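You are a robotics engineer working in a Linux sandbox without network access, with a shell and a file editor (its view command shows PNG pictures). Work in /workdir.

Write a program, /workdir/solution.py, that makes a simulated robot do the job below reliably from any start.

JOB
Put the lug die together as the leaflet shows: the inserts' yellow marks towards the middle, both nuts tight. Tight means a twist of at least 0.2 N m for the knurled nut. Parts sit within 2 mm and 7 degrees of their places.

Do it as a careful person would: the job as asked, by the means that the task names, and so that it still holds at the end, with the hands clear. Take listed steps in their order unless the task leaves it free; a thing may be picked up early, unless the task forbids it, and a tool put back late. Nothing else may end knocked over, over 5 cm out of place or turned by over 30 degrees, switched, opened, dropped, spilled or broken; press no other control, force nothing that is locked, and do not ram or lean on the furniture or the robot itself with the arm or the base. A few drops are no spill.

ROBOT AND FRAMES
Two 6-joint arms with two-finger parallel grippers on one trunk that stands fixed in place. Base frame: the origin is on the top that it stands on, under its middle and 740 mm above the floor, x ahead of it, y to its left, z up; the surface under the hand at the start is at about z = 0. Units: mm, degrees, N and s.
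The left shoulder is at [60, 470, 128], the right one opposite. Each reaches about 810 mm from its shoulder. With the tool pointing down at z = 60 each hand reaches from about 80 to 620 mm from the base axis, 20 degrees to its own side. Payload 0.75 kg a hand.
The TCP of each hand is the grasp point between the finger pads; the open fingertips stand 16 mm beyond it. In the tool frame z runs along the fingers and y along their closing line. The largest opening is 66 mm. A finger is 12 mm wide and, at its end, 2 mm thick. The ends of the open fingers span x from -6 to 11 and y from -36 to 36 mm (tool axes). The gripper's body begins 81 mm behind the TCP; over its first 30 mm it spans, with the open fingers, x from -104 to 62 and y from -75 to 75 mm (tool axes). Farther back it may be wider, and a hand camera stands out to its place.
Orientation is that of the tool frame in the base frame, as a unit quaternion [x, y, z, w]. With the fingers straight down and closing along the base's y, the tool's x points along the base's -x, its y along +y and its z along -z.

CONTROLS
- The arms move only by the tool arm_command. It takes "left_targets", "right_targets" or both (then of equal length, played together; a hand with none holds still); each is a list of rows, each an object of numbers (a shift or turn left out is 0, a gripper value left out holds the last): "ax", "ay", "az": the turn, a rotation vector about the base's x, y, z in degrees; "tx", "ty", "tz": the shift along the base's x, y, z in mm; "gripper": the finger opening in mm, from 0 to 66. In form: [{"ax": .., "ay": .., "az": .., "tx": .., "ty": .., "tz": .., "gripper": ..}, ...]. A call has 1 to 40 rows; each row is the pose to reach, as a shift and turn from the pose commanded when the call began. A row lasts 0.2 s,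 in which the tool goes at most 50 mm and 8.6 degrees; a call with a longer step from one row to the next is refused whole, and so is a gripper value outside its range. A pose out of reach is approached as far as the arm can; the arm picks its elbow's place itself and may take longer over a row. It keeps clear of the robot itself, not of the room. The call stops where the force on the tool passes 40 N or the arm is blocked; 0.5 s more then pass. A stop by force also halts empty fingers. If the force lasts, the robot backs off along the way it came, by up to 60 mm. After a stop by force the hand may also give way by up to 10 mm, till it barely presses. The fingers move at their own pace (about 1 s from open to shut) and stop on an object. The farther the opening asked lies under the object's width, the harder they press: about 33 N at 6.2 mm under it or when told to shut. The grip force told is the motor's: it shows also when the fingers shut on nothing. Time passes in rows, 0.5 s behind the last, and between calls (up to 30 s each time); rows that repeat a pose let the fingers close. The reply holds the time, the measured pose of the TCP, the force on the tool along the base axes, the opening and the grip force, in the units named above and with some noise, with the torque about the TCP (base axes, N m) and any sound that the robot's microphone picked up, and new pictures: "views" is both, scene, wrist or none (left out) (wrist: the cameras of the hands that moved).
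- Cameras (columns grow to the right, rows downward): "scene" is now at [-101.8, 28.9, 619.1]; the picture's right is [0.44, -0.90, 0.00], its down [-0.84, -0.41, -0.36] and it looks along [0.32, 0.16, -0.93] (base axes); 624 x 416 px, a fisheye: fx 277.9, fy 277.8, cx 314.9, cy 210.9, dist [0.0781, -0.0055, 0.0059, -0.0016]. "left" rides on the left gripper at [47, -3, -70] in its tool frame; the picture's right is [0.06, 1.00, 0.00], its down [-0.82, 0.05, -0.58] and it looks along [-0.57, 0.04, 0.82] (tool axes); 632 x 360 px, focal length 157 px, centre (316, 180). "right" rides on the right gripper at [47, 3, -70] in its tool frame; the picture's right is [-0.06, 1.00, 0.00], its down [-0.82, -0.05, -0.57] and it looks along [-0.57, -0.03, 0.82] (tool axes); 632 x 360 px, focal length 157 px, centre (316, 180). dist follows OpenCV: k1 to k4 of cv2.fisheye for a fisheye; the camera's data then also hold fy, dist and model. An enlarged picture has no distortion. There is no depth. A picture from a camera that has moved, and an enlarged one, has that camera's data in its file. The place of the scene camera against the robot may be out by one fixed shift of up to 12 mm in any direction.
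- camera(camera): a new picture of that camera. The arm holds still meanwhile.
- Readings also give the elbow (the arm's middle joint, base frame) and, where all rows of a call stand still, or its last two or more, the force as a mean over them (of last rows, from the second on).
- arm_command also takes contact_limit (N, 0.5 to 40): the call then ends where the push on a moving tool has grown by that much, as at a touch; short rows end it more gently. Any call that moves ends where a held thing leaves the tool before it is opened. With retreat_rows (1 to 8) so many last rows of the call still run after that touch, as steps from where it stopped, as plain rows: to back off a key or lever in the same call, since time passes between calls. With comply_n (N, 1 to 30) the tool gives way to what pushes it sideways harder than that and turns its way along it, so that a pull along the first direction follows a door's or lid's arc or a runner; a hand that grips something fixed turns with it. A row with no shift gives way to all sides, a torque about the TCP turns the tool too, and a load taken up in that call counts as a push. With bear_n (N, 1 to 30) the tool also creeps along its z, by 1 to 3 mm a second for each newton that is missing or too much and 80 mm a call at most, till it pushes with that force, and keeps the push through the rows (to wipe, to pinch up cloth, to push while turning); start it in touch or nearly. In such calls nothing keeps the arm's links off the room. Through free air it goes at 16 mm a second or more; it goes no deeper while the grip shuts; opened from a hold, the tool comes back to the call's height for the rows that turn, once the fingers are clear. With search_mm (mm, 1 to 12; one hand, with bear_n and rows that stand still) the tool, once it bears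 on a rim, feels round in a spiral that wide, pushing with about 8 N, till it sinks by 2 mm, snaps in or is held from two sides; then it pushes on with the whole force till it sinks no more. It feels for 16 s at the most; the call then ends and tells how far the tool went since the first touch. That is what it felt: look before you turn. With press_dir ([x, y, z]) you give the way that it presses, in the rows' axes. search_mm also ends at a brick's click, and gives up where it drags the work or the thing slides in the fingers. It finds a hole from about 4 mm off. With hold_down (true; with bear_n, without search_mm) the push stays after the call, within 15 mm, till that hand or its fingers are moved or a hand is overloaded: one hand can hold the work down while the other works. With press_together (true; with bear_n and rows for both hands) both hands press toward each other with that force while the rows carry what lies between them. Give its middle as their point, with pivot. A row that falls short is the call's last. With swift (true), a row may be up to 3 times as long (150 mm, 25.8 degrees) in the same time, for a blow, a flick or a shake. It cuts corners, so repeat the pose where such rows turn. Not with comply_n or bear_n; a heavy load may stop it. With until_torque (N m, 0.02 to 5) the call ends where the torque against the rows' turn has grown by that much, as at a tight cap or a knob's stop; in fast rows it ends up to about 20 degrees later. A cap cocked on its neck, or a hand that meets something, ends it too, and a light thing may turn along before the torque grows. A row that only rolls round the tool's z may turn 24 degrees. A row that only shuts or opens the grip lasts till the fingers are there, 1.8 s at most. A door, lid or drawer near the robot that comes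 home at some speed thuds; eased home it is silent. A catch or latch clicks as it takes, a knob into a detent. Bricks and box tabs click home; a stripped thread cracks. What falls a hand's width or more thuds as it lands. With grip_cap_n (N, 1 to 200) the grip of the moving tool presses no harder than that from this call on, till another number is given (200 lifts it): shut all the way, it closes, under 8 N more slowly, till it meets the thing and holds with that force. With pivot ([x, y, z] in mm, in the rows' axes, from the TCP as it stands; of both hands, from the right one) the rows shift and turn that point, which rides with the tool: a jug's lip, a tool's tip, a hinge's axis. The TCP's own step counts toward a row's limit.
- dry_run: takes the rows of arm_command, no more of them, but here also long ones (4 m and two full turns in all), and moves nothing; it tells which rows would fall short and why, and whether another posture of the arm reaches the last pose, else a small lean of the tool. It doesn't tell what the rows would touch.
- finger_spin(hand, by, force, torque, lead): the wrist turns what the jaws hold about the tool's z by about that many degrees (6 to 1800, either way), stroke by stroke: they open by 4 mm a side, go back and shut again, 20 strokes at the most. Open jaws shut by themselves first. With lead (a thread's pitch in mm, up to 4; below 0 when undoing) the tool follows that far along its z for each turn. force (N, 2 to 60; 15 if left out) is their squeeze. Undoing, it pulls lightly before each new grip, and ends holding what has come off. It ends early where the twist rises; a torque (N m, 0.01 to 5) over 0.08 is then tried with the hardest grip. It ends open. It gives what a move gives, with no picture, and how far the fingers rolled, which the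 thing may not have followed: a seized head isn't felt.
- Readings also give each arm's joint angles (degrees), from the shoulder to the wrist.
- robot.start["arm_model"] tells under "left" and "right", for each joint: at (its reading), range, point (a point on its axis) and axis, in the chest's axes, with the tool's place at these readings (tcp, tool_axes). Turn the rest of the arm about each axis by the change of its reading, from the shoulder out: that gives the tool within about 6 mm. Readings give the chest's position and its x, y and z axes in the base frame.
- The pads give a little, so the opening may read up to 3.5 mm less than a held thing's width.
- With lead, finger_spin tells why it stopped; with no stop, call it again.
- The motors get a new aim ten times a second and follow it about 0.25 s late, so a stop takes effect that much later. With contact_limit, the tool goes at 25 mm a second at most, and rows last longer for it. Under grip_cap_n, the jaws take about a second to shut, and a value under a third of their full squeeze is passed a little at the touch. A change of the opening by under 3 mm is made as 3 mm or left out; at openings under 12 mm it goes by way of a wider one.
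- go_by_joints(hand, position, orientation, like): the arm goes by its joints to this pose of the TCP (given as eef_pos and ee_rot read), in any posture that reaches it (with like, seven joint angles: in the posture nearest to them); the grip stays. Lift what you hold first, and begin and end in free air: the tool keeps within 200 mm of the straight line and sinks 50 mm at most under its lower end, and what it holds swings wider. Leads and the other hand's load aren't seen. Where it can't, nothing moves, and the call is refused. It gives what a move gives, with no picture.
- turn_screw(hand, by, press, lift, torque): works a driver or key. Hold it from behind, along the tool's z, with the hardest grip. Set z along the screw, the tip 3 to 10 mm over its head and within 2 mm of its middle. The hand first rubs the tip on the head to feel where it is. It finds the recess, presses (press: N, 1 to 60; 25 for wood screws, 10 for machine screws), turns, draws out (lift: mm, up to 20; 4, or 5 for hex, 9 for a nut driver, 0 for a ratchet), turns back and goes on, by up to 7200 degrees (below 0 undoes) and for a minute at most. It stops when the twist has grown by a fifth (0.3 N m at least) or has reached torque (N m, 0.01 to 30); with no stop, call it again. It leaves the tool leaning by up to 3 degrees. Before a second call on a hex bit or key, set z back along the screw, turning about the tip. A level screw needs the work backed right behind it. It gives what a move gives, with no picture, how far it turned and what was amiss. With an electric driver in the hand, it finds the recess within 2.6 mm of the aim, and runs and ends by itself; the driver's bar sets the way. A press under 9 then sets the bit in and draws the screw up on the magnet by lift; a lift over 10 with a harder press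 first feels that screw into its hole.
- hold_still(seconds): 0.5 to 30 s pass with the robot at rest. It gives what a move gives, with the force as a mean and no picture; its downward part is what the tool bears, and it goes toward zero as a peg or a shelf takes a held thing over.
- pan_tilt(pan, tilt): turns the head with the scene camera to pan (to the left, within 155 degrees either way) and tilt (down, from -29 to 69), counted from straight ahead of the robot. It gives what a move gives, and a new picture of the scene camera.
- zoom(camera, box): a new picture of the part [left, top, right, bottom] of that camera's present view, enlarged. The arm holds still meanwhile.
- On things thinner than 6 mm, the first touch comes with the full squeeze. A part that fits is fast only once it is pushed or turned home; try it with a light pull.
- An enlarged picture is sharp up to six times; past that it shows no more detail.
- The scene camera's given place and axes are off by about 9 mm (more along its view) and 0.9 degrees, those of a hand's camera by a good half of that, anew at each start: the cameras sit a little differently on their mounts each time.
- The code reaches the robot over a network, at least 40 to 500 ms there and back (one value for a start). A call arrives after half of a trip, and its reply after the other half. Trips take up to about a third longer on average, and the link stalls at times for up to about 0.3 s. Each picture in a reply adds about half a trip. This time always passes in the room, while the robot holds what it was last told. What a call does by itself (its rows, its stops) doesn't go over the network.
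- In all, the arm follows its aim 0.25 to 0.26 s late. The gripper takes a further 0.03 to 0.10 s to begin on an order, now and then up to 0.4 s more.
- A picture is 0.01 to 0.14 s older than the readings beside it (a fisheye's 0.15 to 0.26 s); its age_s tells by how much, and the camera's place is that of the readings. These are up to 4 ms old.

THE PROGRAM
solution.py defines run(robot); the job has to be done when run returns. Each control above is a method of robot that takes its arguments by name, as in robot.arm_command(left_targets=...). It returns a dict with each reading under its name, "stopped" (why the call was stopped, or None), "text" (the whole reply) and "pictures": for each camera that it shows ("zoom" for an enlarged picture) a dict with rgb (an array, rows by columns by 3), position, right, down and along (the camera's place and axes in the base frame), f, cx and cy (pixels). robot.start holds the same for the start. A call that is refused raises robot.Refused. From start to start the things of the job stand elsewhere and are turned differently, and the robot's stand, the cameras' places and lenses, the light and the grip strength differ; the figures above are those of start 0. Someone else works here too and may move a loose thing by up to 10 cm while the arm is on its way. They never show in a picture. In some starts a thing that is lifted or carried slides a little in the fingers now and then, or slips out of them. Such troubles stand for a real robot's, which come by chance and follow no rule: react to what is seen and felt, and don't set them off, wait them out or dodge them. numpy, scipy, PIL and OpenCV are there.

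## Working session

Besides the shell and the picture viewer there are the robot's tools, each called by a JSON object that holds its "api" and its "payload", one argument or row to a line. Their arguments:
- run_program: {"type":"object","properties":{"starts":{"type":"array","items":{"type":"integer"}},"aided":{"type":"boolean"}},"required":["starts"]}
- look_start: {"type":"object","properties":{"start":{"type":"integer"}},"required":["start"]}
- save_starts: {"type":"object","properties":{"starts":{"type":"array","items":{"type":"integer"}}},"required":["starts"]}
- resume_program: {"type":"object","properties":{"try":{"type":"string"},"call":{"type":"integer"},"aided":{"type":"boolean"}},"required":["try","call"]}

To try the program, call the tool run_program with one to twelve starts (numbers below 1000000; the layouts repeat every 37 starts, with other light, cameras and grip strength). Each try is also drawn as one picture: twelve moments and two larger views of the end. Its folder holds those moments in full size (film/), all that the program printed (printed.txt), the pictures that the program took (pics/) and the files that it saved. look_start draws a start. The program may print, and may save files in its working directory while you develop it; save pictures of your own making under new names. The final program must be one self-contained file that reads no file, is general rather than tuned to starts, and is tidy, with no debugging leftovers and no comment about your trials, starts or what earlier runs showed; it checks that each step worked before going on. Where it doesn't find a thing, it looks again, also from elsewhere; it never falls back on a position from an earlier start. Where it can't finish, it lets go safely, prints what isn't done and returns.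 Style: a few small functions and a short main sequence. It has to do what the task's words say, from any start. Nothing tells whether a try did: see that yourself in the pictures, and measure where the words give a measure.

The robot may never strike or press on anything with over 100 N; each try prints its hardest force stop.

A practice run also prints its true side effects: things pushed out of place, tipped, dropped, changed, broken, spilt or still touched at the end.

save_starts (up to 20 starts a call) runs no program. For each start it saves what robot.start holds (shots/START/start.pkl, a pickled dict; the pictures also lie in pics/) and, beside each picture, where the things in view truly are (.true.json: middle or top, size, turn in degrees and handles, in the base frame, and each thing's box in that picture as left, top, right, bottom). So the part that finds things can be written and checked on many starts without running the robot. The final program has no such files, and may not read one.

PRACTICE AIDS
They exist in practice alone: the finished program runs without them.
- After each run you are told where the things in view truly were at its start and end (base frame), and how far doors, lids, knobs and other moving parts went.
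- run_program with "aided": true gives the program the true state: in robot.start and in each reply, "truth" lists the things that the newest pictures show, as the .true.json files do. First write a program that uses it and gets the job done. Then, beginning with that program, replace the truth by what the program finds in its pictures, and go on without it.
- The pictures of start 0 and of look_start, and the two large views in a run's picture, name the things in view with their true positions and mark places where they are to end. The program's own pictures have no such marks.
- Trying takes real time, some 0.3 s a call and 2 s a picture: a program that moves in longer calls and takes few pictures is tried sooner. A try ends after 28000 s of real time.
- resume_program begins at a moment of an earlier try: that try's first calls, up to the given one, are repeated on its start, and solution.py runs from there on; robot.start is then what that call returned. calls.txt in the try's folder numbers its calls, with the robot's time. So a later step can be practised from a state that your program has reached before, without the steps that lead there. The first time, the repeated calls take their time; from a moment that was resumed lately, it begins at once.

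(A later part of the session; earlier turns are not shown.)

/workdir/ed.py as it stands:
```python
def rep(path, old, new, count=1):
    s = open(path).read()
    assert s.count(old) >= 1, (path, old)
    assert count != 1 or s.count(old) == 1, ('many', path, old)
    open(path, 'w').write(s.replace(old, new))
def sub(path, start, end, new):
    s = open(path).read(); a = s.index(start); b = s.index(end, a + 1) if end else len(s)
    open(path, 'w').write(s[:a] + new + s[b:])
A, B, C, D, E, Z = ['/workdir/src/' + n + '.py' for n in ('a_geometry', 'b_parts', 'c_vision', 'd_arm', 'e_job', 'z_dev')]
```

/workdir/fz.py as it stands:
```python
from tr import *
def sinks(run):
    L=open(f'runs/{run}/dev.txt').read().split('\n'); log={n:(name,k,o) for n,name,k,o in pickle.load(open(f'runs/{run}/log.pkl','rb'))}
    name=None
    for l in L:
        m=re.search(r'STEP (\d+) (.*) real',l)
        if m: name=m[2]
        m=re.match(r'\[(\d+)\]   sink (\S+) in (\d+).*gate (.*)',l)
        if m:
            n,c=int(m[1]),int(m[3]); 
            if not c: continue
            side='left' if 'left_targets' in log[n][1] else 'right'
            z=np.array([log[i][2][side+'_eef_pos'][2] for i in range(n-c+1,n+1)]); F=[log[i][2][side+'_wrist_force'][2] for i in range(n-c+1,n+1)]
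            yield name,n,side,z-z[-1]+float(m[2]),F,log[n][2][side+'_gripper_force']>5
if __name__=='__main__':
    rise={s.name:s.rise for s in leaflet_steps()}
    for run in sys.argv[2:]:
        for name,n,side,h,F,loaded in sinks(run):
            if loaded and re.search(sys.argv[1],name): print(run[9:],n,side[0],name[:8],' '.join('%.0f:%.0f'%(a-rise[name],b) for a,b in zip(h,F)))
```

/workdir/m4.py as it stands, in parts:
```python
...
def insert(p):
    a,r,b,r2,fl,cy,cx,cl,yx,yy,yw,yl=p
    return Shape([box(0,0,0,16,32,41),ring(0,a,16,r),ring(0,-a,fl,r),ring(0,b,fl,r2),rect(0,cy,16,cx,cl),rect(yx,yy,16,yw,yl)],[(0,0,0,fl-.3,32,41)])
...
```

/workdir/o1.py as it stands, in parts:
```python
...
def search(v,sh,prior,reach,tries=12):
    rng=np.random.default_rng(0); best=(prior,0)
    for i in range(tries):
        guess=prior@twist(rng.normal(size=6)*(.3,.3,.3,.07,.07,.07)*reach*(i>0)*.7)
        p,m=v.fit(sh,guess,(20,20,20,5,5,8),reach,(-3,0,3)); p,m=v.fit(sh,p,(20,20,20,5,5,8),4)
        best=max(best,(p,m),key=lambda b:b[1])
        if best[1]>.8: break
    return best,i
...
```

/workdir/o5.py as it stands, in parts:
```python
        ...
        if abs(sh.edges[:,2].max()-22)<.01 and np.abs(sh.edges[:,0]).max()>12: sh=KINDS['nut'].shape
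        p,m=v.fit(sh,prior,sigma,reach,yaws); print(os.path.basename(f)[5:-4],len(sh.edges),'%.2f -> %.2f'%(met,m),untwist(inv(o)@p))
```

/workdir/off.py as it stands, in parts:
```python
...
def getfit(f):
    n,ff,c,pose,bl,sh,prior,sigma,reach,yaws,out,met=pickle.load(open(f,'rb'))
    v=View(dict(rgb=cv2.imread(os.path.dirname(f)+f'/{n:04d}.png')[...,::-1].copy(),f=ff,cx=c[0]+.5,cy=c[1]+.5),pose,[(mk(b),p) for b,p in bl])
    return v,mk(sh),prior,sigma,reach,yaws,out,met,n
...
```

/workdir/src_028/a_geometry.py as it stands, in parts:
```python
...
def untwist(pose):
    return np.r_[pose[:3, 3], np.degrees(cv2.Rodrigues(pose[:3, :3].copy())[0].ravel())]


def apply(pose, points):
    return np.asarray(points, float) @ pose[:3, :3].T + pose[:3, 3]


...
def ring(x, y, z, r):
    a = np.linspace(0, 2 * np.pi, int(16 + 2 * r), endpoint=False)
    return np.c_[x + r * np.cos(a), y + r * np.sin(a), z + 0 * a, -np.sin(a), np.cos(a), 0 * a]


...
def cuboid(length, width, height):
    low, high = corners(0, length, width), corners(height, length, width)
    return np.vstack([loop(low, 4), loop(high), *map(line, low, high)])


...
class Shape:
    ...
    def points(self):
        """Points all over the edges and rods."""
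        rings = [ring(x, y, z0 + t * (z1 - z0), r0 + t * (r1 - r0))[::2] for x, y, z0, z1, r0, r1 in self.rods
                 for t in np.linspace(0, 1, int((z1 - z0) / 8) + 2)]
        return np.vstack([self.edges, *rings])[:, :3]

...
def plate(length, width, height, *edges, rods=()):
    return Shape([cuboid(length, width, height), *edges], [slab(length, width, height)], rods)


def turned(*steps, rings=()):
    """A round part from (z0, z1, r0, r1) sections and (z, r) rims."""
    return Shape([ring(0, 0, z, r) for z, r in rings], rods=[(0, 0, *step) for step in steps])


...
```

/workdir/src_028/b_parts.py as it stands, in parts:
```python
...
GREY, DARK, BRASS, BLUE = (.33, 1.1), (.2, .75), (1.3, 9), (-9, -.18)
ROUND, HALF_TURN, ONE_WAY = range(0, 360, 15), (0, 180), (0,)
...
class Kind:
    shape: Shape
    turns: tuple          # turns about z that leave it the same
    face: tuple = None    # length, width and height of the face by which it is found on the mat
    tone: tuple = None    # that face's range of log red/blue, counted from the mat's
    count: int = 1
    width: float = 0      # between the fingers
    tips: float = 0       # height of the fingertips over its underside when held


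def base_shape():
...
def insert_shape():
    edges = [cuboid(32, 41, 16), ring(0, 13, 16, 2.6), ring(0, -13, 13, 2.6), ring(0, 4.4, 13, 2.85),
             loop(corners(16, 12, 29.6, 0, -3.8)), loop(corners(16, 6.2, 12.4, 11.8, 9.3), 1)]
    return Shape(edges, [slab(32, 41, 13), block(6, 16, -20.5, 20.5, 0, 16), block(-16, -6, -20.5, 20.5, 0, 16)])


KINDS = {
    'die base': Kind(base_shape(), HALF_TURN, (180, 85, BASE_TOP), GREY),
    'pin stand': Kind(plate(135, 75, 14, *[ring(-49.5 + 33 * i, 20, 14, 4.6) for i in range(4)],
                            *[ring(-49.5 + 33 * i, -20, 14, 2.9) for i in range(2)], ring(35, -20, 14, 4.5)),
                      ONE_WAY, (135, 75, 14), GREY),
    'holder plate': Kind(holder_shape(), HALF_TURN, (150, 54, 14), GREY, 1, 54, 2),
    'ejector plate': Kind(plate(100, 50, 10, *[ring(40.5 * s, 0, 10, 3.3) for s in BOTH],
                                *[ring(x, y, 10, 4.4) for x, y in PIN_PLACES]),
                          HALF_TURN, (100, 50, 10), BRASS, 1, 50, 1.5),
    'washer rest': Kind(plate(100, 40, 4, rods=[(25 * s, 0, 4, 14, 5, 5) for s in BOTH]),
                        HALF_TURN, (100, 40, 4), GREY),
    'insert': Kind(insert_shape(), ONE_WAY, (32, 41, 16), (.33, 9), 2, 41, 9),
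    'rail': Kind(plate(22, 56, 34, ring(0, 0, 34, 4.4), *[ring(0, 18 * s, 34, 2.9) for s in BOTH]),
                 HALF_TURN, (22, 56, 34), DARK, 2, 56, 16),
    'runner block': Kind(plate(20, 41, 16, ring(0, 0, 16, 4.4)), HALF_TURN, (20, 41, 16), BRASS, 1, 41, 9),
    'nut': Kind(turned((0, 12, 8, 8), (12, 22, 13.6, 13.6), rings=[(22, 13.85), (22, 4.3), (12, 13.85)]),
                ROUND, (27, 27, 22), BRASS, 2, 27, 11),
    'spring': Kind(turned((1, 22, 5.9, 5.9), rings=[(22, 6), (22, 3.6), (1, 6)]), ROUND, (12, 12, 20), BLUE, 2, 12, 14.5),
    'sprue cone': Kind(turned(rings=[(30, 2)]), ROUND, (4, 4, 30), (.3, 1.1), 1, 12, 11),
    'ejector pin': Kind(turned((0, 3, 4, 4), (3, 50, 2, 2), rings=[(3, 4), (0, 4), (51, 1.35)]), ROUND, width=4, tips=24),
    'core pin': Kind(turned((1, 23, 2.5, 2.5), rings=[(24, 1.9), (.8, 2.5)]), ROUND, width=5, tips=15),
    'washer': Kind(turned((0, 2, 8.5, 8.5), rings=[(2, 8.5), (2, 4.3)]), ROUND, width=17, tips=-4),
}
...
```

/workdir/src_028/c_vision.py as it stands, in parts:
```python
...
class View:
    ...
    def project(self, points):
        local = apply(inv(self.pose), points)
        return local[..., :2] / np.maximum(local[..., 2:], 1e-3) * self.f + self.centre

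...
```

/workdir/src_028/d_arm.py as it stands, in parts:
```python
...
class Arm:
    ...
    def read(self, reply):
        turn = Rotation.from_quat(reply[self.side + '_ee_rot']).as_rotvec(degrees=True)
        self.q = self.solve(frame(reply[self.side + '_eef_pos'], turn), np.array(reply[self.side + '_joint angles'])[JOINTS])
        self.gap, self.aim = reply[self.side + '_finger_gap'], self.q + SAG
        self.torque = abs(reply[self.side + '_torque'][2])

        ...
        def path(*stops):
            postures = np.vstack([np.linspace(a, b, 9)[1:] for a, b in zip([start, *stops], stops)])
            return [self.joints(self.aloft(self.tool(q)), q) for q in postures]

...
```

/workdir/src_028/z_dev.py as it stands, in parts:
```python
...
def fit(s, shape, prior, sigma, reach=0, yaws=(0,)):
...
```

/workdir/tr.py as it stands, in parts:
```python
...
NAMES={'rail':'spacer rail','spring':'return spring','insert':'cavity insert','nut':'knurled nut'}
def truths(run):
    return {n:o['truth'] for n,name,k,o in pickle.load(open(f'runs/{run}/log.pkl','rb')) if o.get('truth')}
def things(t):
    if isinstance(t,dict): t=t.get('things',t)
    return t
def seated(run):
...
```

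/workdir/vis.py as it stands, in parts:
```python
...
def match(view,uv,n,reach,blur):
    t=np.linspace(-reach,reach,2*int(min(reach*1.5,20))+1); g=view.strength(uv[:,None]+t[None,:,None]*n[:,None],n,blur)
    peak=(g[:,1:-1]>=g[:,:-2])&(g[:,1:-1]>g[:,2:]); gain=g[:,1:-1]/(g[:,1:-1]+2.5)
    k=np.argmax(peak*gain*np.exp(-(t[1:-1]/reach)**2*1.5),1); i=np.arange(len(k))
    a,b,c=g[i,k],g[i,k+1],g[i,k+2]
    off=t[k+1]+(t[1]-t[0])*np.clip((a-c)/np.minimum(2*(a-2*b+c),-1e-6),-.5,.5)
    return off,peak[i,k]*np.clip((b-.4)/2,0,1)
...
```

```bash
cd /workdir && python3 fz.py 'pin|cone|insert|runner|washer|nut|spring' 028_start2 028_start8 028_start9 | awk '{n=NF; printf "%s %s %s %s%s", $1,$2,$3,$4,$5; for(i=(n>17?n-11:6);i<=n;i++) printf " %s",$i; print ""}' | cut -c1-150
```

```text
2 309 r ejector15:3 8:4 6:4 3:4 2:4 1:4 0:4 -1:4 -3:5 -6:-0
2 348 r ejector8:0 7:3 4:2 2:3 2:3 2:3 -1:3 -1:3 -2:3 -2:4 -3:4 -4:3 -6:4
2 385 r ejector12:2 9:3 5:3 5:3 2:3 2:4 2:3 1:4 0:5 -2:1 -4:4 -6:4
2 423 r ejector12:3 9:3 6:3 5:4 3:3 1:4 1:5 1:3 -1:3 -2:4 -4:4 -6:9
2 455 r spring14:3 9:3 4:4 -1:2 -1:3 -2:0 -2:2 -2:2
2 460 r spring-6:4 -7:3 -7:4 -9:4
2 494 r spring12:2 12:4 6:4 3:4 2:5 0:4 -2:3 -2:3 -4:4 -7:5 -8:4
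2 609 l runnerb 8:-3 8:2 8:2 5:2 1:2 1:0 1:1 1:2 1:1
2 611 l runnerb -3:3
2 613 l runnerb -6:6
2 643 r insert12:2 7:3 3:1 3:1 3:1 3:1
2 667 r insert16:3 4:3 2:3 1:3 0:2 -1:3 -2:2 -2:1 -6:4 -10:3 -13:2 -15:8 -16:15
2 711 l insert12:2 1:1 0:1 -1:2 -1:-0 -1:0 -1:1 -2:-2 -4:2 -8:3 -12:2 -15:9 -15:13
2 753 r sprueco 6:4 2:3 2:3 1:4 0:4 -0:4 -1:4 -1:4 -3:6 -4:3 -7:4 -9:3
2 785 r corepin 9:2 8:2 2:2 1:3 1:2 1:0 1:2 0:2
2 789 r corepin -2:2 -2:3 -3:4
2 791 r corepin -7:2
2 822 r corepin 8:2 5:2 2:2 2:1 2:3 1:2 1:3
2 846 r corepin 7:2 4:4 3:4 2:2 1:5 -1:2 -1:2 -1:3 -4:2 -6:3 -6:4 -7:4
2 882 r washer15:3 12:3 7:4 3:5 0:4 -1:2 -1:2 -2:3 -3:4 -9:2 -10:6 -11:7 -12:11
2 918 r washer14:4 9:4 6:5 3:3 2:4 -0:3 -1:4 -2:4 -2:4 -3:5 -6:4 -10:5 -12:4
2 956 r nut12:3 3:3 2:4 1:3 -0:3 -1:7 -1:4 -1:5 -2:4 -5:3 -7:4 -11:8 -11:9
2 993 r nut15:4 4:3 2:4 1:3 1:3 1:4 -1:1 -1:-0 -3:3 -5:3 -10:4 -11:15 -11:18
8 343 r ejector11:0 8:2 7:4 2:4 1:4 0:4 -1:3 -2:3 -2:3 -4:5 -5:11
8 376 r ejector14:1 12:4 4:4 4:4 1:2 1:4 0:13 0:14 0:12
8 396 r ejector21:2 16:4 8:4 4:4 2:4 1:4 0:8 0:11 0:12 0:10
8 415 r ejector18:4 13:4 8:3 3:3 1:3 0:11 0:13 0:14 0:15
8 436 r ejector23:3 15:4 8:4 6:4 3:4 2:4 1:4 0:10 0:8 0:6 0:12
8 456 r ejector19:4 15:4 9:5 4:4 2:4 0:4 0:10 0:13 -0:13 -0:15
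8 496 r ejector12:3 9:4 6:4 3:3 2:4 0:4 -0:2 -1:3 -1:5 -2:5 -3:3 -4:4 -6:4
8 534 r ejector12:2 10:4 6:4 3:4 2:4 1:9 -0:4 -1:5 -2:4 -3:5 -4:4 -6:7
8 570 r spring14:4 7:5 5:3 3:4 2:3 2:3 1:2 1:2 0:6 -1:5 -2:3 -5:4 -8:6
8 605 l spring13:3 5:3 3:3 2:3 2:2 1:3 1:2 -0:3 -2:3 -2:4
8 608 l spring-5:2 -8:3
8 838 l runnerb 7:-2 7:1 4:3 1:1 1:1 1:1 -0:3 -1:3 -3:2 -3:2
8 840 l runnerb -6:1
8 870 l insert11:2 8:2 6:2 1:1 1:2 1:2 1:1 1:1
8 879 l insert-2:-0 -2:-0 -2:1 -4:3 -7:3 -13:2 -15:7 -16:13
8 923 l insert5:0 -1:2 -1:2 -1:1 -2:2 -2:3 -3:1 -6:1 -8:3 -10:2 -13:3 -16:9 -17:14
8 960 r sprueco 12:3 7:3 5:4 3:4 1:2 1:0 1:7 1:9 1:10
8 963 r sprueco -3:4 -8:4
8 995 r corepin 15:4 9:5 5:5 3:4 2:6 2:10 2:10 2:12 2:15
8 1013 r corepin 12:4 8:3 3:3 3:3 2:2 2:2 2:1 2:3
8 1033 r corepin 14:3 11:3 8:5 4:4 1:4 0:4 0:9 0:8 0:10 0:13
8 1068 r corepin 7:2 7:4 4:3 2:3 2:4 -0:3 -1:3 -1:2 -1:4 -2:4 -5:4 -8:4
8 1100 r washer12:3 8:4 3:3 2:4 -1:4 -2:3 -2:2 -2:2 -2:2
8 1121 r washer19:4 11:4 4:4 3:3 3:-1 2:1 2:1 0:2 0:2 -3:-3 -3:4
8 1125 r washer-8:5 -11:4 -12:5
8 1159 r washer15:4 10:6 5:4 3:4 1:4 0:8 -1:4 -3:3 -6:6 -9:6 -13:6
8 1193 r nut8:1 6:2 3:1 3:2 2:3 -0:2 -0:2 -0:0 -0:0 -0:1
8 1216 r nut17:4 12:4 8:4 5:4 3:3 -0:-0 -0:-0 -2:1 -2:1 -2:2 -4:4 -10:8 -10:17
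8 1255 r nut12:1 3:1 2:3 1:4 -1:3 -1:4 -2:4 -6:4 -9:4 -12:17 -13:17 -15:17 -16:14
9 391 r ejector10:2 6:3 4:4 3:3 0:3 -0:4 -0:3 -1:2 -1:2
9 396 r ejector-4:2 -4:1 -4:3 -5:2
9 433 r ejector14:3 9:3 4:3 2:3 2:3 1:1 1:3 0:6 0:7 -1:4 -3:5 -5:4
9 472 r ejector10:2 4:3 4:2 2:3 1:2 1:3 0:3 0:2 -0:3 -1:2 -2:2 -4:2 -5:2
9 513 r ejector10:2 2:2 2:3 2:3 1:2 1:3 0:2 -0:4 -1:3 -2:4 -3:3 -4:3 -5:5
9 549 r spring13:3 3:2 3:2 3:3 1:2 1:3 1:4 -1:4 -1:4 -3:4 -6:4 -7:4 -8:4
9 583 r spring15:5 8:4 6:4 3:4 1:3 1:3 -0:3 -1:4 -3:4 -5:4 -9:2
9 664 l runnerb 12:3 7:3 2:2 2:1 2:1 2:1 2:3
9 671 l runnerb -1:0 -1:2 -2:2 -4:3 -6:3 -7:8
9 715 l insert6:1 0:2 -0:1 -1:1 -1:1 -3:4 -4:2 -6:2 -8:2 -10:3 -13:3 -15:10 -16:12
9 753 l insert10:0 3:2 3:3 1:3 1:2 0:2 -1:2 -2:4 -2:2 -5:3 -9:2 -15:-1 -16:8
9 787 r sprueco 7:1 5:3 1:2 1:1 1:0 1:-0 1:-0
9 811 r sprueco 6:3 4:4 1:4 0:3 0:4 -0:4 -1:3 -3:4 -5:4 -7:5 -7:3 -8:4
9 849 r corepin 3:2 2:3 1:3 -1:2 -2:3 -2:2 -2:3 -4:3 -5:3 -6:3 -6:4 -7:4
9 886 r corepin 7:2 5:4 4:3 2:3 1:3 0:2 0:3 -2:2 -2:3 -2:3 -5:4 -8:4
9 926 r washer11:2 3:4 2:4 1:3 1:4 -1:3 -1:4 -2:4 -2:2 -2:4 -6:4 -10:4 -12:3
9 962 r washer16:3 9:5 6:4 4:4 2:4 1:4 -1:2 -2:3 -3:5 -5:4 -10:4 -12:4
9 999 r nut16:4 8:2 7:3 3:3 0:2 0:2 -0:3 -1:3 -2:4 -5:4 -8:3 -11:12 -11:15
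9 1033 r nut10:2 7:2 7:2 3:2 3:2 1:2 0:2 -0:5 -0:6 -0:9
9 1035 r nut-3:3
9 1037 r nut-8:4
```

```bash
cd /workdir && cat tr.py | head -30; sed -n '/STEP 4/,/STEP 5/p' runs/028_start8/dev.txt | cut -c1-200
```

```text
from off import *
import re
NAMES={'rail':'spacer rail','spring':'return spring','insert':'cavity insert','nut':'knurled nut'}
def truths(run):
    return {n:o['truth'] for n,name,k,o in pickle.load(open(f'runs/{run}/log.pkl','rb')) if o.get('truth')}
def things(t):
    if isinstance(t,dict): t=t.get('things',t)
    return t
def seated(run):
    T=truths(run); L=open(f'runs/{run}/dev.txt').read().split('\n'); seats=leaflet_steps(); seats+=seats[-2:]; base=None; out=[]
    for i,l in enumerate(L):
        m=re.search(r'STEP (\d+)',l)
        if m: k=int(m[1]); feels=0; aims=0
        feels_=('  feel' in l); 
        if feels_: feels+=1
        if '  hold' in l: aims+=1
        if 'CHECK' in l:
            g=next((x for x in L[i:i+5] if 'locate_guest' in x),None)
            if not g: continue
            n=int(g[1:g.index(']')]); th=things(T.get(n,[]))
            b=[t for m in sorted(T) if m<=n for t in things(T[m]) if t['name']=='die base'][-1]
            B=at(*b['centre'][:2],0,b['yaw']); s=seats[k]; best=None
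            for flip in (0,180):
                pass
            c=[(t,apply(inv(B),t['centre'])) for t in th if t['name']==NAMES.get(s.name,s.name)]
            c=[(min(norm(p[:2]-f*s.place[:2,3]) for f in BOTH),t,p) for t,p in c]
            c=[x for x in c if x[0]<14]
            out.append((k,s.name,aims,feels,[(round(d,1),t['centre'][2],t['tilt']) for d,t,p in c],g[g.index('met'):]))
    return out
if __name__=='__main__':
[346] ===== STEP 4 ejector pin real 573 robot 541 sim 559.2
[346] PICK right ejector pin [ 107.12 -207.69   74.61] lean 0 q [ 82.  -6. 134.   2.  48.   6.] st 290
[350]   fit 124 locate met 0.82 n 325 f 657 [ 2.13 -1.44  0.64  0.06 -0.16 -0.26]
[350]   fit 125 locate_guest met 0.74 n 74 f 657 [-0.01 -0.01  0.    0.01 -0.02  0.  ]
[359]   sink -0.29 in 8 [-0.2  -0.48 -0.29  0.58 -0.1  -0.22] F [0.2, -1.7, 2.8] gate 
[360]   grip 0 -> 2.7
[361] PUT ejector pin [ 26.5 -13.   20. ] turn -120
[365]   hold 126 met 0.63 best 0.69  [ 0.65 -0.01 -0.11  0.   -0.42  0.  ] gap 2.7
[366]   fit 127 locate met 0.77 n 936 f 400 [-0.27 -0.52 -0.39 -0.29  0.21 -0.04]
[366]   fit 128 locate_guest met 0.80 n 304 f 400 [-0.33  0.   -0.    0.    0.    0.04]
[376]   sink 7.50 in 9 [-0.33  1.6   7.5   1.04 -0.02  0.17] F [1.1, 5.3, 11.7] gate 1.2@1.3 1.4@0.8 1.5@0.5 1.6@0.5 1.6@0.5
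[377]   wiggle 1.5 False [-0.33  1.58  7.47  1.15 -0.04  0.18] F [0.2, 3.3, 12.9]
[378]   wiggle 2.5 False [-0.23  1.78  7.47  1.15 -0.04  0.18] F [1.4, -1.0, 10.1]
[379]   wiggle 3.5 False [0.04 1.68 7.26 1.17 0.09 0.18] F [1.0, 4.5, 13.4]
[384]   hold 129 met 0.67 best 0.67  [ 1.2   0.07 -0.03  0.05 -0.77  0.  ] gap 2.7
[385]   fit 130 locate met 0.79 n 954 f 409 [ 0.31  0.42 -0.44 -0.18  0.04  0.03]
[385]   fit 131 locate_guest met 0.79 n 305 f 409 [-0.06  0.11 -0.    0.    0.    0.02]
[396]   sink 7.22 in 10 [ 0.12  0.4   7.22  0.9   0.05 -0.09] F [0.6, -0.3, 10.5] gate 0.3@2.1 0.3@1.1 0.3@0.3 0.1@0.2 0.3@0.1 0.4@0.2
[397]   wiggle 1.5 False [0.1  0.68 7.38 1.03 0.16 0.03] F [-0.2, 3.2, 12.6]
[398]   wiggle 2.5 False [-0.01  0.84  7.31  1.27  0.25  0.04] F [0.8, 4.3, 12.8]
[399]   wiggle 3.5 False [ 0.09  1.16  7.24  1.16  0.26 -0.08] F [0.9, 6.3, 16.4]
[404]   hold 132 met 0.68 best 0.68  [ 0.23 -0.02 -0.06 -0.02 -0.16 -0.  ] gap 2.7
[405]   fit 133 locate met 0.77 n 855 f 445 [-1.63  0.78 -0.17 -0.14  0.38  0.  ]
[405]   fit 134 locate_guest met 0.81 n 274 f 445 [-0.01 -0.23 -0.    0.    0.    0.24]
[415]   sink 7.24 in 9 [ 0.75  1.11  7.24  1.26 -0.21  0.02] F [2.7, 9.9, 15.4] gate 0.9@1.0 1.1@0.3 1.2@0.2 1.3@0.3 1.3@0.2
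[416]   wiggle 1.5 False [ 0.21  0.43  7.    1.12 -0.45 -0.34] F [2.2, 5.6, 11.8]
[417]   wiggle 2.5 False [ 0.02  0.02  7.    1.12 -0.45 -0.21] F [2.2, 1.8, 10.1]
[418]   wiggle 3.5 False [-0.17 -0.24  7.15  0.89 -0.43 -0.33] F [1.3, 5.4, 14.0]
[423]   hold 135 met 0.68 best 0.69  [ 0.36 -0.04 -0.05 -0.05 -0.33 -0.  ] gap 2.7
[424]   fit 136 locate met 0.77 n 928 f 429 [ 1.29 -0.86 -0.68 -0.26  0.07 -0.07]
[424]   fit 137 locate_guest met 0.81 n 284 f 429 [ 0.   -0.04 -0.    0.    0.    0.01]
[436]   sink 7.16 in 11 [-0.06  0.52  7.16  1.02 -0.22  0.1 ] F [0.1, 1.5, 12.5] gate 0.4@1.8 0.3@0.7 0.1@0.2 0.1@0.2 0.2@0.2 0.5@0.2
[437]   wiggle 1.5 False [ 0.22  1.22  7.06  1.02 -0.22  0.1 ] F [-0.4, -1.3, 11.4]
[438]   wiggle 2.5 False [ 0.21  1.32  7.04  1.04 -0.1   0.1 ] F [-0.1, -1.8, 9.5]
[439]   wiggle 3.5 False [ 0.31  1.44  6.96  0.92 -0.09 -0.02] F [0.8, 0.8, 10.6]
[444]   hold 138 met 0.68 best 0.68  [ 0.05 -0.01 -0.04 -0.03  0.15  0.  ] gap 2.7
[445]   fit 139 locate met 0.79 n 950 f 418 [ 0.21 -0.15 -0.85 -0.25  0.08  0.02]
[445]   fit 140 locate_guest met 0.80 n 301 f 418 [-0.05  0.09 -0.    0.    0.    0.04]
[456]   sink 6.94 in 10 [ 0.64  0.57  6.94  0.73  0.09 -0.08] F [2.4, 4.9, 15.1] gate 0.6@1.7 0.8@0.4 0.7@0.2 0.7@0.1 0.7@-0.1 0.9@-0.1
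[457]   wiggle 1.5 False [ 0.54  0.52  6.87  1.07  0.04 -0.2 ] F [-0.4, -0.6, 12.5]
[458]   wiggle 2.5 True [ 1.08 -0.89  0.72  0.48 -0.11 -0.52] F [3.0, 3.9, 3.3]
[458]   sink 0.72 in 0 [ 1.08 -0.89  0.72  0.48 -0.11 -0.52] F [3.0, 3.9, 3.3] gate 
[459]   grip 14.0 -> 13.7
[460] CHECK
[461]   fit 141 locate met 0.74 n 983 f 474 [ 0.25 -0.22 -0.66 -0.3  -0.05  0.05]
[461]   fit 142 locate_guest met 0.81 n 74 f 474 [-0.63  0.11 -0.04 -0.03 -0.16  0.  ]
[461] ===== STEP 5 ejector pin real 836 robot 801 sim 747.2
```

```bash
cd /workdir && grep -H "TROUBLE" runs/02[3-8]_*/dev.txt | sed 's/runs\///; s/\/dev.txt//' | grep -i "slip\|leav\|left\|not where\|not gripped" | cut -c1-170; echo; grep -H '!!' runs/02[3-8]_*/dev.txt | sed 's/runs\///; s/\/dev.txt//' | grep -v "torque\|twist" | cut -c1-190 | head -50
```

```text
024_start0:[725] TROUBLE fill Trouble the die base is not where it was
024_start19:[155] TROUBLE fill Trouble the left arm was stopped: stopped in row 5 (left hand): the held thing left the tool; the commanded pose is now the measured one
024_start5:[179] TROUBLE fill Trouble the ejector plate is not where it was
024_start5:[382] TROUBLE fill Trouble the left arm was stopped: stopped in row 3 (left hand): the force on the tool passed its limit at 42 N (the readings are from after 
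024_start5:[662] TROUBLE fill Trouble the left arm was stopped: stopped in row 3 (left hand): the arm was blocked; the commanded pose is now the measured one
024_start5:[665] TROUBLE survey Trouble the left arm was stopped: stopped in row 4 (left hand): the force on the tool passed its limit at 40 N (the readings are from afte
024_start5:[665] TROUBLE recover Trouble the left arm was stopped: stopped in row 4 (left hand): the force on the tool passed its limit at 40 N (the readings are from aft
024_start5:[669] TROUBLE survey Trouble the left arm was stopped: stopped in row 2 (left hand): the force on the tool passed its limit at 40 N (the readings are from afte
024_start5:[669] TROUBLE recover Trouble the left arm was stopped: stopped in row 2 (left hand): the force on the tool passed its limit at 40 N (the readings are from aft
024_start5:[672] TROUBLE survey Trouble the left arm was stopped: stopped in row 6 (left hand): the force on the tool passed its limit at 40 N (the readings are from afte
024_start5:[672] TROUBLE recover Trouble the left arm was stopped: stopped in row 6 (left hand): the force on the tool passed its limit at 40 N (the readings are from aft
024_start6:[103] TROUBLE fill Trouble the rail is not where it was
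024_start7:[105] TROUBLE fill Trouble the rail is not where it was
024_start8:[196] TROUBLE fill Trouble the left arm was stopped: stopped in row 4 (left hand): the held thing left the tool; the commanded pose is now the measured one
024_start8:[233] TROUBLE fill Trouble the left arm was stopped: stopped in row 6 (left hand): the held thing left the tool; the commanded pose is now the measured one
024_start8:[542] TROUBLE fill Trouble the right arm was stopped: stopped in row 5 (right hand): the held thing left the tool; the commanded pose is now the measured one
024_start9:[102] TROUBLE fill Trouble the rail is not where it was
024_start9:[739] TROUBLE fill Trouble the nut is not where it was
024_start9:[762] TROUBLE fill Trouble the nut is not where it was
024_start9:[785] TROUBLE fill Trouble the nut is not where it was
024_start9:[808] TROUBLE fill Trouble the nut is not where it was
028_start2:[104] TROUBLE fill Trouble the rail is not where it was
028_start2:[512] TROUBLE fill Trouble the right arm was stopped: stopped in row 4 (right hand): the held thing left the tool; the commanded pose is now the measured one
028_start8:[214] TROUBLE fill Trouble the ejector plate is not where it was
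028_start8:[246] TROUBLE fill Trouble the left arm was stopped: stopped in row 6 (left hand): the held thing left the tool; the commanded pose is now the measured one

024_start10:[416]   !! arm_command stopped in row 3 (right hand): the force on the tool passed its limit at 40 N (the readings are from after the stop); the commanded pose is now the measure
024_start10:[420]   !! arm_command stopped in row 2 (right hand): the force on the tool passed its limit at 40 N (the readings are from after the stop); the commanded pose is now the measure
024_start10:[424]   !! arm_command stopped in row 3 (right hand): the force on the tool passed its limit at 40 N (the readings are from after the stop); the commanded pose is now the measure
024_start10:[428]   !! arm_command stopped in row 3 (right hand): the force on the tool passed its limit at 40 N (the readings are from after the stop); the commanded pose is now the measure
024_start12:[405]   !! arm_command stopped in row 5 (right hand): the force on the tool passed its limit at 40 N (the readings are from after the stop); the commanded pose is now the measure
024_start12:[409]   !! arm_command stopped in row 3 (right hand): the force on the tool passed its limit at 40 N (the readings are from after the stop); the commanded pose is now the measure
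024_start12:[413]   !! arm_command stopped in row 3 (right hand): the force on the tool passed its limit at 40 N (the readings are from after the stop); the commanded pose is now the measure
024_start12:[417]   !! arm_command stopped in row 4 (right hand): the force on the tool passed its limit at 40 N (the readings are from after the stop); the commanded pose is now the measure
024_start19:[155]   !! arm_command stopped in row 5 (left hand): the held thing left the tool; the commanded pose is now the measured one []
024_start2:[434]   !! arm_command stopped in row 4 (right hand): the force on the tool passed its limit at 40 N (the readings are from after the stop); the commanded pose is now the measured
024_start2:[438]   !! arm_command stopped in row 3 (right hand): the force on the tool passed its limit at 40 N (the readings are from after the stop); the commanded pose is now the measured
024_start2:[442]   !! arm_command stopped in row 4 (right hand): the force on the tool passed its limit at 40 N (the readings are from after the stop); the commanded pose is now the measured
024_start2:[446]   !! arm_command stopped in row 3 (right hand): the force on the tool passed its limit at 40 N (the readings are from after the stop); the commanded pose is now the measured
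024_start3:[530]   !! arm_command stopped in row 4 (right hand): the force on the tool passed its limit at 40 N (the readings are from after the stop); the commanded pose is now the measured
024_start3:[534]   !! arm_command stopped in row 4 (right hand): the force on the tool passed its limit at 40 N (the readings are from after the stop); the commanded pose is now the measured
024_start3:[538]   !! arm_command stopped in row 4 (right hand): the force on the tool passed its limit at 40 N (the readings are from after the stop); the commanded pose is now the measured
024_start5:[382]   !! arm_command stopped in row 3 (left hand): the force on the tool passed its limit at 42 N (the readings are from after the stop); the commanded pose is now the measured 
024_start5:[662]   !! arm_command stopped in row 3 (left hand): the arm was blocked; the commanded pose is now the measured one []
024_start5:[665]   !! arm_command stopped in row 4 (left hand): the force on the tool passed its limit at 40 N (the readings are from after the stop); the commanded pose is now the measured 
024_start5:[669]   !! arm_command stopped in row 2 (left hand): the force on the tool passed its limit at 40 N (the readings are from after the stop); the commanded pose is now the measured 
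024_start5:[672]   !! arm_command stopped in row 6 (left hand): the force on the tool passed its limit at 40 N (the readings are from after the stop); the commanded pose is now the measured 
024_start6:[443]   !! arm_command stopped in row 4 (right hand): the force on the tool passed its limit at 40 N (the readings are from after the stop); the commanded pose is now the measured
024_start6:[447]   !! arm_command stopped in row 3 (right hand): the force on the tool passed its limit at 40 N (the readings are from after the stop); the commanded pose is now the measured
024_start6:[451]   !! arm_command stopped in row 3 (right hand): the force on the tool passed its limit at 40 N (the readings are from after the stop); the commanded pose is now the measured
024_start6:[455]   !! arm_command stopped in row 3 (right hand): the force on the tool passed its limit at 40 N (the readings are from after the stop); the commanded pose is now the measured
024_start7:[468]   !! arm_command stopped in row 5 (right hand): the force on the tool passed its limit at 40 N (the readings are from after the stop); the commanded pose is now the measured
024_start7:[472]   !! arm_command stopped in row 4 (right hand): the force on the tool passed its limit at 40 N (the readings are from after the stop); the commanded pose is now the measured
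024_start7:[476]   !! arm_command stopped in row 4 (right hand): the force on the tool passed its limit at 40 N (the readings are from after the stop); the commanded pose is now the measured
024_start7:[480]   !! arm_command stopped in row 4 (right hand): the force on the tool passed its limit at 40 N (the readings are from after the stop); the commanded pose is now the measured
024_start8:[196]   !! arm_command stopped in row 4 (left hand): the held thing left the tool; the commanded pose is now the measured one []
024_start8:[233]   !! arm_command stopped in row 6 (left hand): the held thing left the tool; the commanded pose is now the measured one []
024_start8:[542]   !! arm_command stopped in row 5 (right hand): the held thing left the tool; the commanded pose is now the measured one []
028_start19:[602]   !! arm_command stopped in row 3 (right hand): the force on the tool passed its limit at 40 N (the readings are from after the stop); the commanded pose is now the measure
028_start19:[605]   !! arm_command stopped in row 6 (right hand): the force on the tool passed its limit at 40 N (the readings are from after the stop); the commanded pose is now the measure
028_start2:[512]   !! arm_command stopped in row 4 (right hand): the held thing left the tool; the commanded pose is now the measured one []
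028_start5:[678]   !! arm_command stopped in row 6 (right hand): the arm was blocked; the commanded pose is now the measured one []
028_start5:[681]   !! arm_command stopped in row 7 (right hand): the arm was blocked; the commanded pose is now the measured one []
028_start5:[685]   !! arm_command stopped in row 3 (right hand): the force on the tool passed its limit at 40 N (the readings are from after the stop); the commanded pose is now the measured
028_start5:[688]   !! arm_command stopped in row 6 (right hand): the force on the tool passed its limit at 40 N (the readings are from after the stop); the commanded pose is now the measured
028_start8:[246]   !! arm_command stopped in row 6 (left hand): the held thing left the tool; the commanded pose is now the measured one []
```

```bash
cd /workdir && cat ep.py | head -30; for r in runs/024_* runs/028_*; do echo -n "$(basename $r):$(grep -c PICK $r/dev.txt)/$(grep -c SLID $r/dev.txt) "; done
```

```text
from tr import *
def episodes(runs):
    out=[]
    for run in runs:
        on=None
        for l in open(f'runs/{run}/dev.txt'):
            m=re.search(r'\[(\d+)\] PICK (\w+) (.*?) \[.*lean (\S+)',l)
            if m: on=dict(run=run,name=m[3],lean=int(m[4]),pick=None,guest=None)
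            m=re.match(r'\[(\d+)\]   (fit|hold) (\d+) (\w+)',l)
            if m and on:
                f=glob.glob(f'runs/{run}/fits/{int(m[1]):04d}_{int(m[3]):03d}_*.pkl')[0]
                if m[2]=='hold': on['hold']=f; out.append(on); on=None
                else: on['pick' if m[4]=='locate' else 'guest']=f
    return out
R28=['028_start%d'%s for s in (0,2,5,8,9,19)]
024_start0:10/8 024_start1:7/0 024_start10:10/0 024_start12:10/0 024_start19:11/1 024_start2:10/0 024_start3:10/0 024_start5:11/2 024_start6:11/0 024_start7:11/3 024_start8:12/1 024_start9:24/3 028_start0:19/9 028_start19:25/3 028_start2:22/2 028_start5:10/0 028_start8:22/1 028_start9:20/2 
```

```bash
cd /workdir && cat > so.py <<'E'
from tr import *
for run in sys.argv[1:]:
    L=open(f'runs/{run}/dev.txt').read().split('\n'); T=truths(run)
    for i,l in enumerate(L):
        if 'TROUBLE' in l and ('left the tool' in l or 'slipped' in l):
            n=int(l[1:l.index(']')]); pk=[x for x in L[:i] if 'PICK' in x][-1]; g=[x for x in L[:i] if 'grip 0' in x][-1]
            m=re.search(r'PICK (\w+) (.*?) \[(.*?)\]',pk); name=NAMES.get(m[2],m[2]); xy=np.array(m[3].split(),float)[:2]
            print(run,n,m[2],xy,g, 'picks before',sum('PICK' in x for x in L[:i]))
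            for k in [k for k in sorted(T) if n-2<=k<=n+25][:4]+[k for k in sorted(T) if n<=k<=n+25][-1:]:
                print('   ',k,[(t['centre'],t['tilt']) for t in things(T[k]) if t['name']==name and norm(np.array(t['centre'][:2])-xy)<80])
E
python3 so.py 024_start19 024_start8 028_start2 028_start8
```

```text
024_start19 155 rail [313.09 181.45] [154]   grip 0 -> 55.8 picks before 2
    153 [([312.0, 182.0, 17.0], 0)]
    154 [([312.0, 182.0, 17.0], 0)]
    155 [([309.0, 185.0, 17.0], 0)]
    156 [([309.0, 185.0, 17.0], 0)]
    180 [([309.0, 185.0, 17.0], 0)]
024_start8 196 ejector plate [265.06 311.57] [194]   grip 0 -> 49.7 picks before 3
    194 [([267.0, 310.0, 5.0], 0)]
    195 [([264.0, 312.0, 34.0], 1)]
    196 [([264.0, 312.0, 5.0], 0)]
    197 [([264.0, 312.0, 5.0], 0)]
    221 [([264.0, 312.0, 5.0], 0)]
024_start8 233 ejector plate [262.22 314.39] [231]   grip 0 -> 49.7 picks before 4
    231 [([265.0, 312.0, 5.0], 0)]
    232 [([264.0, 313.0, 32.0], 1)]
    233 [([263.0, 313.0, 5.0], 0)]
    234 [([263.0, 313.0, 5.0], 0)]
    258 [([263.0, 313.0, 5.0], 0)]
024_start8 542 holder plate [267.61 -42.28] [521]   grip 0 -> 53.8 picks before 12
    540 []
    541 []
    542 []
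    543 []
    567 []
028_start2 512 holder plate [332.08  19.77] [510]   grip 0 -> 53.8 picks before 11
    510 [([332.0, 18.0, 7.0], 0)]
    511 [([330.0, 15.0, 20.0], 2)]
    512 [([329.0, 11.0, 7.0], 0)]
    513 [([329.0, 11.0, 7.0], 0)]
    537 [([329.0, 11.0, 7.0], 0)]
028_start8 246 ejector plate [321.8  293.92] [245]   grip 0 -> 49.7 picks before 4
    244 [([324.0, 292.0, 5.0], 0)]
    245 [([324.0, 292.0, 5.0], 0)]
    246 [([321.0, 294.0, 5.0], 0)]
    247 [([321.0, 294.0, 5.0], 0)]
    271 [([321.0, 294.0, 5.0], 0)]
```

```bash
cd /workdir && cat > cs.py <<'E'
from tr import *
import collections
D=collections.defaultdict(list)
for run in sys.argv[1:]:
    for k,name,aims,feels,tr_,g in seated(run):
        v=np.array(g[g.index('[')+1:g.index(']')].split(),float); t=min(tr_) if tr_ else None
        D[name+('T' if k>19 else '')].append('%s/%s(%.1f %.1f %.0f)'%(g.split()[1][2:],g.split()[3],norm(v[:2]),v[2],norm(v[3:5]))+('' if t and t[0]<1.6 and t[2]<4 else '!%s'%(t,)))
for k,v in D.items(): print(k,'|',' '.join(v))
E
python3 cs.py 028_start0 028_start2 028_start5 028_start8 028_start9 028_start19
```

```text
rail | 90/166(0.6 -0.3 0) 95/180(0.3 0.2 1) 77/178(0.5 0.2 0) 86/177(0.4 0.2 0) 81/178(0.3 -0.1 0) 77/178(0.2 0.1 0) 84/180(0.4 0.2 0) 81/178(0.4 0.2 0) 90/179(0.3 -0.1 0) 83/178(0.1 0.2 0) 95/180(0.2 0.1 0) 94/172(0.3 -0.2 0)
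ejector plate | 94/276(0.1 -0.1 0) 92/272(0.3 0.0 0) 95/278(0.1 0.4 0) 91/280(0.6 -0.2 0) 97/295(0.2 -0.0 0) 93/290(0.5 -0.1 0)
ejector pin | 92/76(0.4 0.1 0) 83/76(0.3 0.1 0) 85/76(0.3 0.0 0) 67/76(0.7 0.1 1) 92/76(0.5 0.1 0) 84/76(0.8 0.2 0) 87/76(0.7 0.2 0) 81/74(0.3 -0.1 1) 85/76(0.2 0.1 0) 82/76(0.3 0.1 0) 76/76(0.8 0.2 0) 83/76(0.7 0.1 0) 83/76(0.5 0.1 0) 81/74(0.6 -0.0 0) 76/74(0.2 -0.0 1) 70/74(0.2 -0.2 1) 84/76(0.1 0.1 0) 58/75(0.9 0.0 1) 73/75(0.4 0.0 1) 84/76(0.6 0.1 0) 64/76(0.6 0.3 0) 93/74(0.2 -0.1 0) 79/76(1.2 0.3 1) 57/76(0.8 0.1 1)
spring | 62/95(0.6 0.6 1) 73/93(0.9 0.1 0) 57/94(0.5 0.9 1) 70/90(0.7 0.8 0) 85/79(0.8 -0.1 0) 86/29(0.6 0.2 0) 64/95(0.7 0.2 0) 76/51(0.6 0.1 0) 65/95(0.1 -0.1 0) 67/94(0.1 0.5 0) 68/94(0.6 0.5 1) 95/44(1.0 0.4 0)
holder plate | 67/293(0.1 0.4 1) 59/261(0.4 -0.5 1) 68/295(0.5 -0.5 1) 70/261(0.3 0.1 0) 64/257(0.1 0.1 0)
runner block | 86/112(0.0 0.2 0) 83/112(0.7 1.0 0) 86/112(0.6 0.8 0) 86/112(0.1 0.3 0) 86/112(0.2 0.2 0)
insert | 73/215(0.4 -0.3 1)!(np.float64(1.7), 67.0, 0) 80/229(0.2 -0.8 0) 88/227(0.4 -0.5 1) 86/228(1.0 0.0 0) 81/218(0.5 0.5 0) 90/227(0.3 -0.9 1) 80/217(0.8 -0.3 1) 82/227(0.4 0.1 1) 89/224(0.5 -0.4 0) 78/217(0.5 -0.4 1)
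sprue cone | 83/20(0.3 0.1 0) 84/20(0.4 -0.1 0) 89/20(0.3 -0.0 0) 82/20(0.1 0.0 0)!(np.float64(2.0), 80.0, 0) 63/20(0.0 -0.0 0)
core pin | 44/39(0.3 -0.1 0)!(np.float64(10.6), 77.0, 90) 87/39(0.4 -0.1 0)!(np.float64(1.7), 75.0, 0) 79/39(0.2 -0.1 0) 59/39(0.4 0.1 0) 67/39(0.2 -0.1 0) 64/39(0.1 0.1 0) 81/39(0.7 0.1 0) 71/39(0.6 0.2 0) 59/39(0.4 0.1 0) 68/39(0.4 0.2 0)!(np.float64(2.1), 75.0, 0)
washer | 46/39(1.1 0.4 0) 55/47(0.1 0.2 0)!None 57/46(0.2 0.1 0)!None 43/42(0.8 0.4 0) 54/47(0.2 0.2 0) 53/44(0.9 0.2 0)!None 57/40(0.8 0.3 0)!None 33/46(0.5 -0.2 0)!None 31/48(0.1 -0.1 0)!None
nut | 96/103(0.3 -0.6 0)!None 92/101(0.1 -0.6 0)!None 93/104(0.2 -0.5 1) 93/102(0.1 -0.8 1)!None 84/103(0.4 0.1 0)!None 88/101(0.2 -0.4 0)!None 83/102(0.3 0.0 0)!None 13/102(0.8 0.4 0)!None
nutT | 94/102(0.2 -0.5 0)!None 93/102(0.0 0.1 0)!None 91/103(0.2 -0.4 0) 81/102(0.3 0.1 0) 92/103(0.3 -0.3 0)!None 84/102(0.4 0.0 0)!None 90/102(0.6 -1.1 0)!None 91/102(0.3 -1.2 0)!None
```

```bash
cd /workdir && cat > /tmp/e1.py <<'E'
import sys; sys.path.insert(0,'/workdir')
from ed import *
rep(B,"cuboid(32, 41, 16), ring(0, 13","cuboid(31.65, 40.65, 16), ring(0, 13")
rep(B,"    tips: float = 0       # height of the fingertips over its underside when held\n","    tips: float = 0       # height of the fingertips over its underside when held\n    mass: float = 0       # kg\n")
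rep(B,"GREY, 1, 54, 2)","GREY, 1, 54, 2, .67)")
rep(B,"plate(100, 50, 10, *","plate(99.75, 49.75, 10, *")
rep(B,"BRASS, 1, 50, 1.5)","BRASS, 1, 50, 1.5, .4)")
rep(B,"(.33, 9), 2, 41, 9)","(.33, 9), 2, 41, 9, .15)")
rep(B,"plate(22, 56, 34, ring","plate(21.45, 55.45, 34, ring")
rep(B,"DARK, 2, 56, 16)","DARK, 2, 56, 16, .3)")
rep(B,"plate(20, 41, 16, ring(0, 0, 16, 4.4)), HALF_TURN, (20, 41, 16), BRASS, 1, 41, 9)","plate(19.75, 40.75, 16, ring(0, 0, 16, 4.4)), HALF_TURN, (20, 41, 16), BRASS, 1, 41, 9, .1)")
rep(B,"turned((1, 22, 5.9, 5.9), rings=[(22, 6), (22, 3.6), (1, 6)]), ROUND, (12, 12, 20), BLUE, 2, 12, 14.5)","turned((1, 22, 6, 6), rings=[(22.5, 6.1), (22.5, 3.6), (1, 6.1)]),\n                   ROUND, (12, 12, 20), BLUE, 2, 12, 14.5)")
rep(B,"turned(rings=[(30, 2)])","turned(rings=[(30.6, 2)])")
rep(B,"turned((0, 2, 8.5, 8.5), rings=[(2, 8.5), (2, 4.3)]), ROUND, width=17","turned((0, 2, 8.95, 8.95), rings=[(2, 8.95), (2, 4.5)]), ROUND, width=17.5")
rep(B,"plate(100, 40, 4, rods=[(25 * s, 0, 4, 14, 5, 5)","plate(100, 40, 4.7, rods=[(25 * s, 0, 4.7, 14, 5, 5)")
E
python3 /tmp/e1.py; cat > k1.py <<'E'
from tr import *
def checks(run,pat):
    L=open(f'runs/{run}/dev.txt').read().split('\n')
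    for i,l in enumerate(L):
        m=re.search(r'STEP (\d+) (.*) real',l)
        if m: name=m[2]
        if 'CHECK' in l and re.search(pat,name):
            g=next((x for x in L[i:i+5] if 'locate_guest' in x),None)
            if g: m=re.match(r'\[(\d+)\]   fit (\d+)',g); yield name,f'runs/{run}/fits/{int(m[1]):04d}_{int(m[2]):03d}_locate_guest.pkl'
if __name__=='__main__':
    ims=[]
    for s in (0,2,8,9,19):
        for name,f in checks(f'028_start{s}',sys.argv[1]):
            v,sh,prior,sigma,_,_,out,met,n=getfit(f); sh=KINDS[name].shape
            pose,m=v.fit(sh,prior,sigma); 
            print(s,n,name,'%.2f -> %.2f'%(met,m),untwist(inv(prior)@pose),'f %.0f'%v.f)
            c=v.project(apply(pose,(0,0,sh.points()[:,2].max()/2))).astype(int); r=int(22*v.f/norm(pose[:3,3]-v.pose[:3,3]))
            im=cv2.copyMakeBorder(v.rgb[...,::-1],r,r,r,r,0)[c[1]:c[1]+2*r,c[0]:c[0]+2*r]; im=cv2.resize(im,(240,240),interpolation=cv2.INTER_CUBIC)
            cv2.putText(im,f'{s}:{m:.2f}',(3,14),0,.5,(0,255,0)); ims.append(im)
    while len(ims)%5: ims.append(0*ims[0])
    cv2.imwrite('v/k1.png',np.vstack([np.hstack(ims[i:i+5]) for i in range(0,len(ims),5)]))
E
python3 k1.py 'washer|core'
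```

```text
0 963 core pin 0.44 -> 0.44 [-0.01  0.33 -0.06 -0.04 -0.07  0.  ] f 601
0 1023 core pin 0.87 -> 0.87 [ 0.42 -0.16 -0.12  0.27 -0.01  0.  ] f 451
0 1059 washer 0.46 -> 0.78 [ 1.61 -0.07  0.72  0.05  0.03 -0.  ] f 548
2 794 core pin 0.79 -> 0.79 [ 0.11 -0.13 -0.06 -0.03  0.07  0.  ] f 474
2 849 core pin 0.59 -> 0.59 [-0.16  0.33  0.05 -0.25 -0.05  0.  ] f 433
2 885 washer 0.55 -> 0.69 [ 0.35 -0.18  0.43 -0.01 -0.06 -0.  ] f 474
2 921 washer 0.57 -> 0.74 [ 0.37  0.28  0.38  0.01 -0.03 -0.  ] f 397
8 1037 core pin 0.67 -> 0.67 [ 0.12  0.16 -0.06  0.11 -0.01  0.  ] f 511
8 1071 core pin 0.64 -> 0.64 [-0.07  0.12  0.05  0.05 -0.05 -0.  ] f 500
8 1128 washer 0.43 -> 0.58 [ 1.25 -0.03  0.49  0.03  0.06  0.  ] f 511
8 1162 washer 0.54 -> 0.65 [ 0.31 -0.25  0.12 -0.02  0.01  0.  ] f 431
9 852 core pin 0.81 -> 0.81 [ 0.66 -0.07  0.08  0.11  0.22  0.  ] f 479
9 889 core pin 0.71 -> 0.71 [-0.15  0.53  0.17 -0.12 -0.08 -0.  ] f 582
9 929 washer 0.53 -> 0.65 [ 0.24  0.38  0.12 -0.    0.   -0.  ] f 382
9 965 washer 0.57 -> 0.67 [ 0.47 -0.6   0.31  0.03 -0.02 -0.  ] f 382
19 933 core pin 0.59 -> 0.59 [ 0.32  0.17  0.1   0.01  0.14 -0.  ] f 567
19 968 core pin 0.68 -> 0.68 [-0.4   0.02  0.19  0.05 -0.21 -0.  ] f 523
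19 1007 washer 0.33 -> 0.29 [-0.52 -0.07 -0.17 -0.   -0.02  0.  ] f 548
19 1045 washer 0.31 -> 0.31 [ 0.06  0.05 -0.04  0.01 -0.01  0.  ] f 425
```

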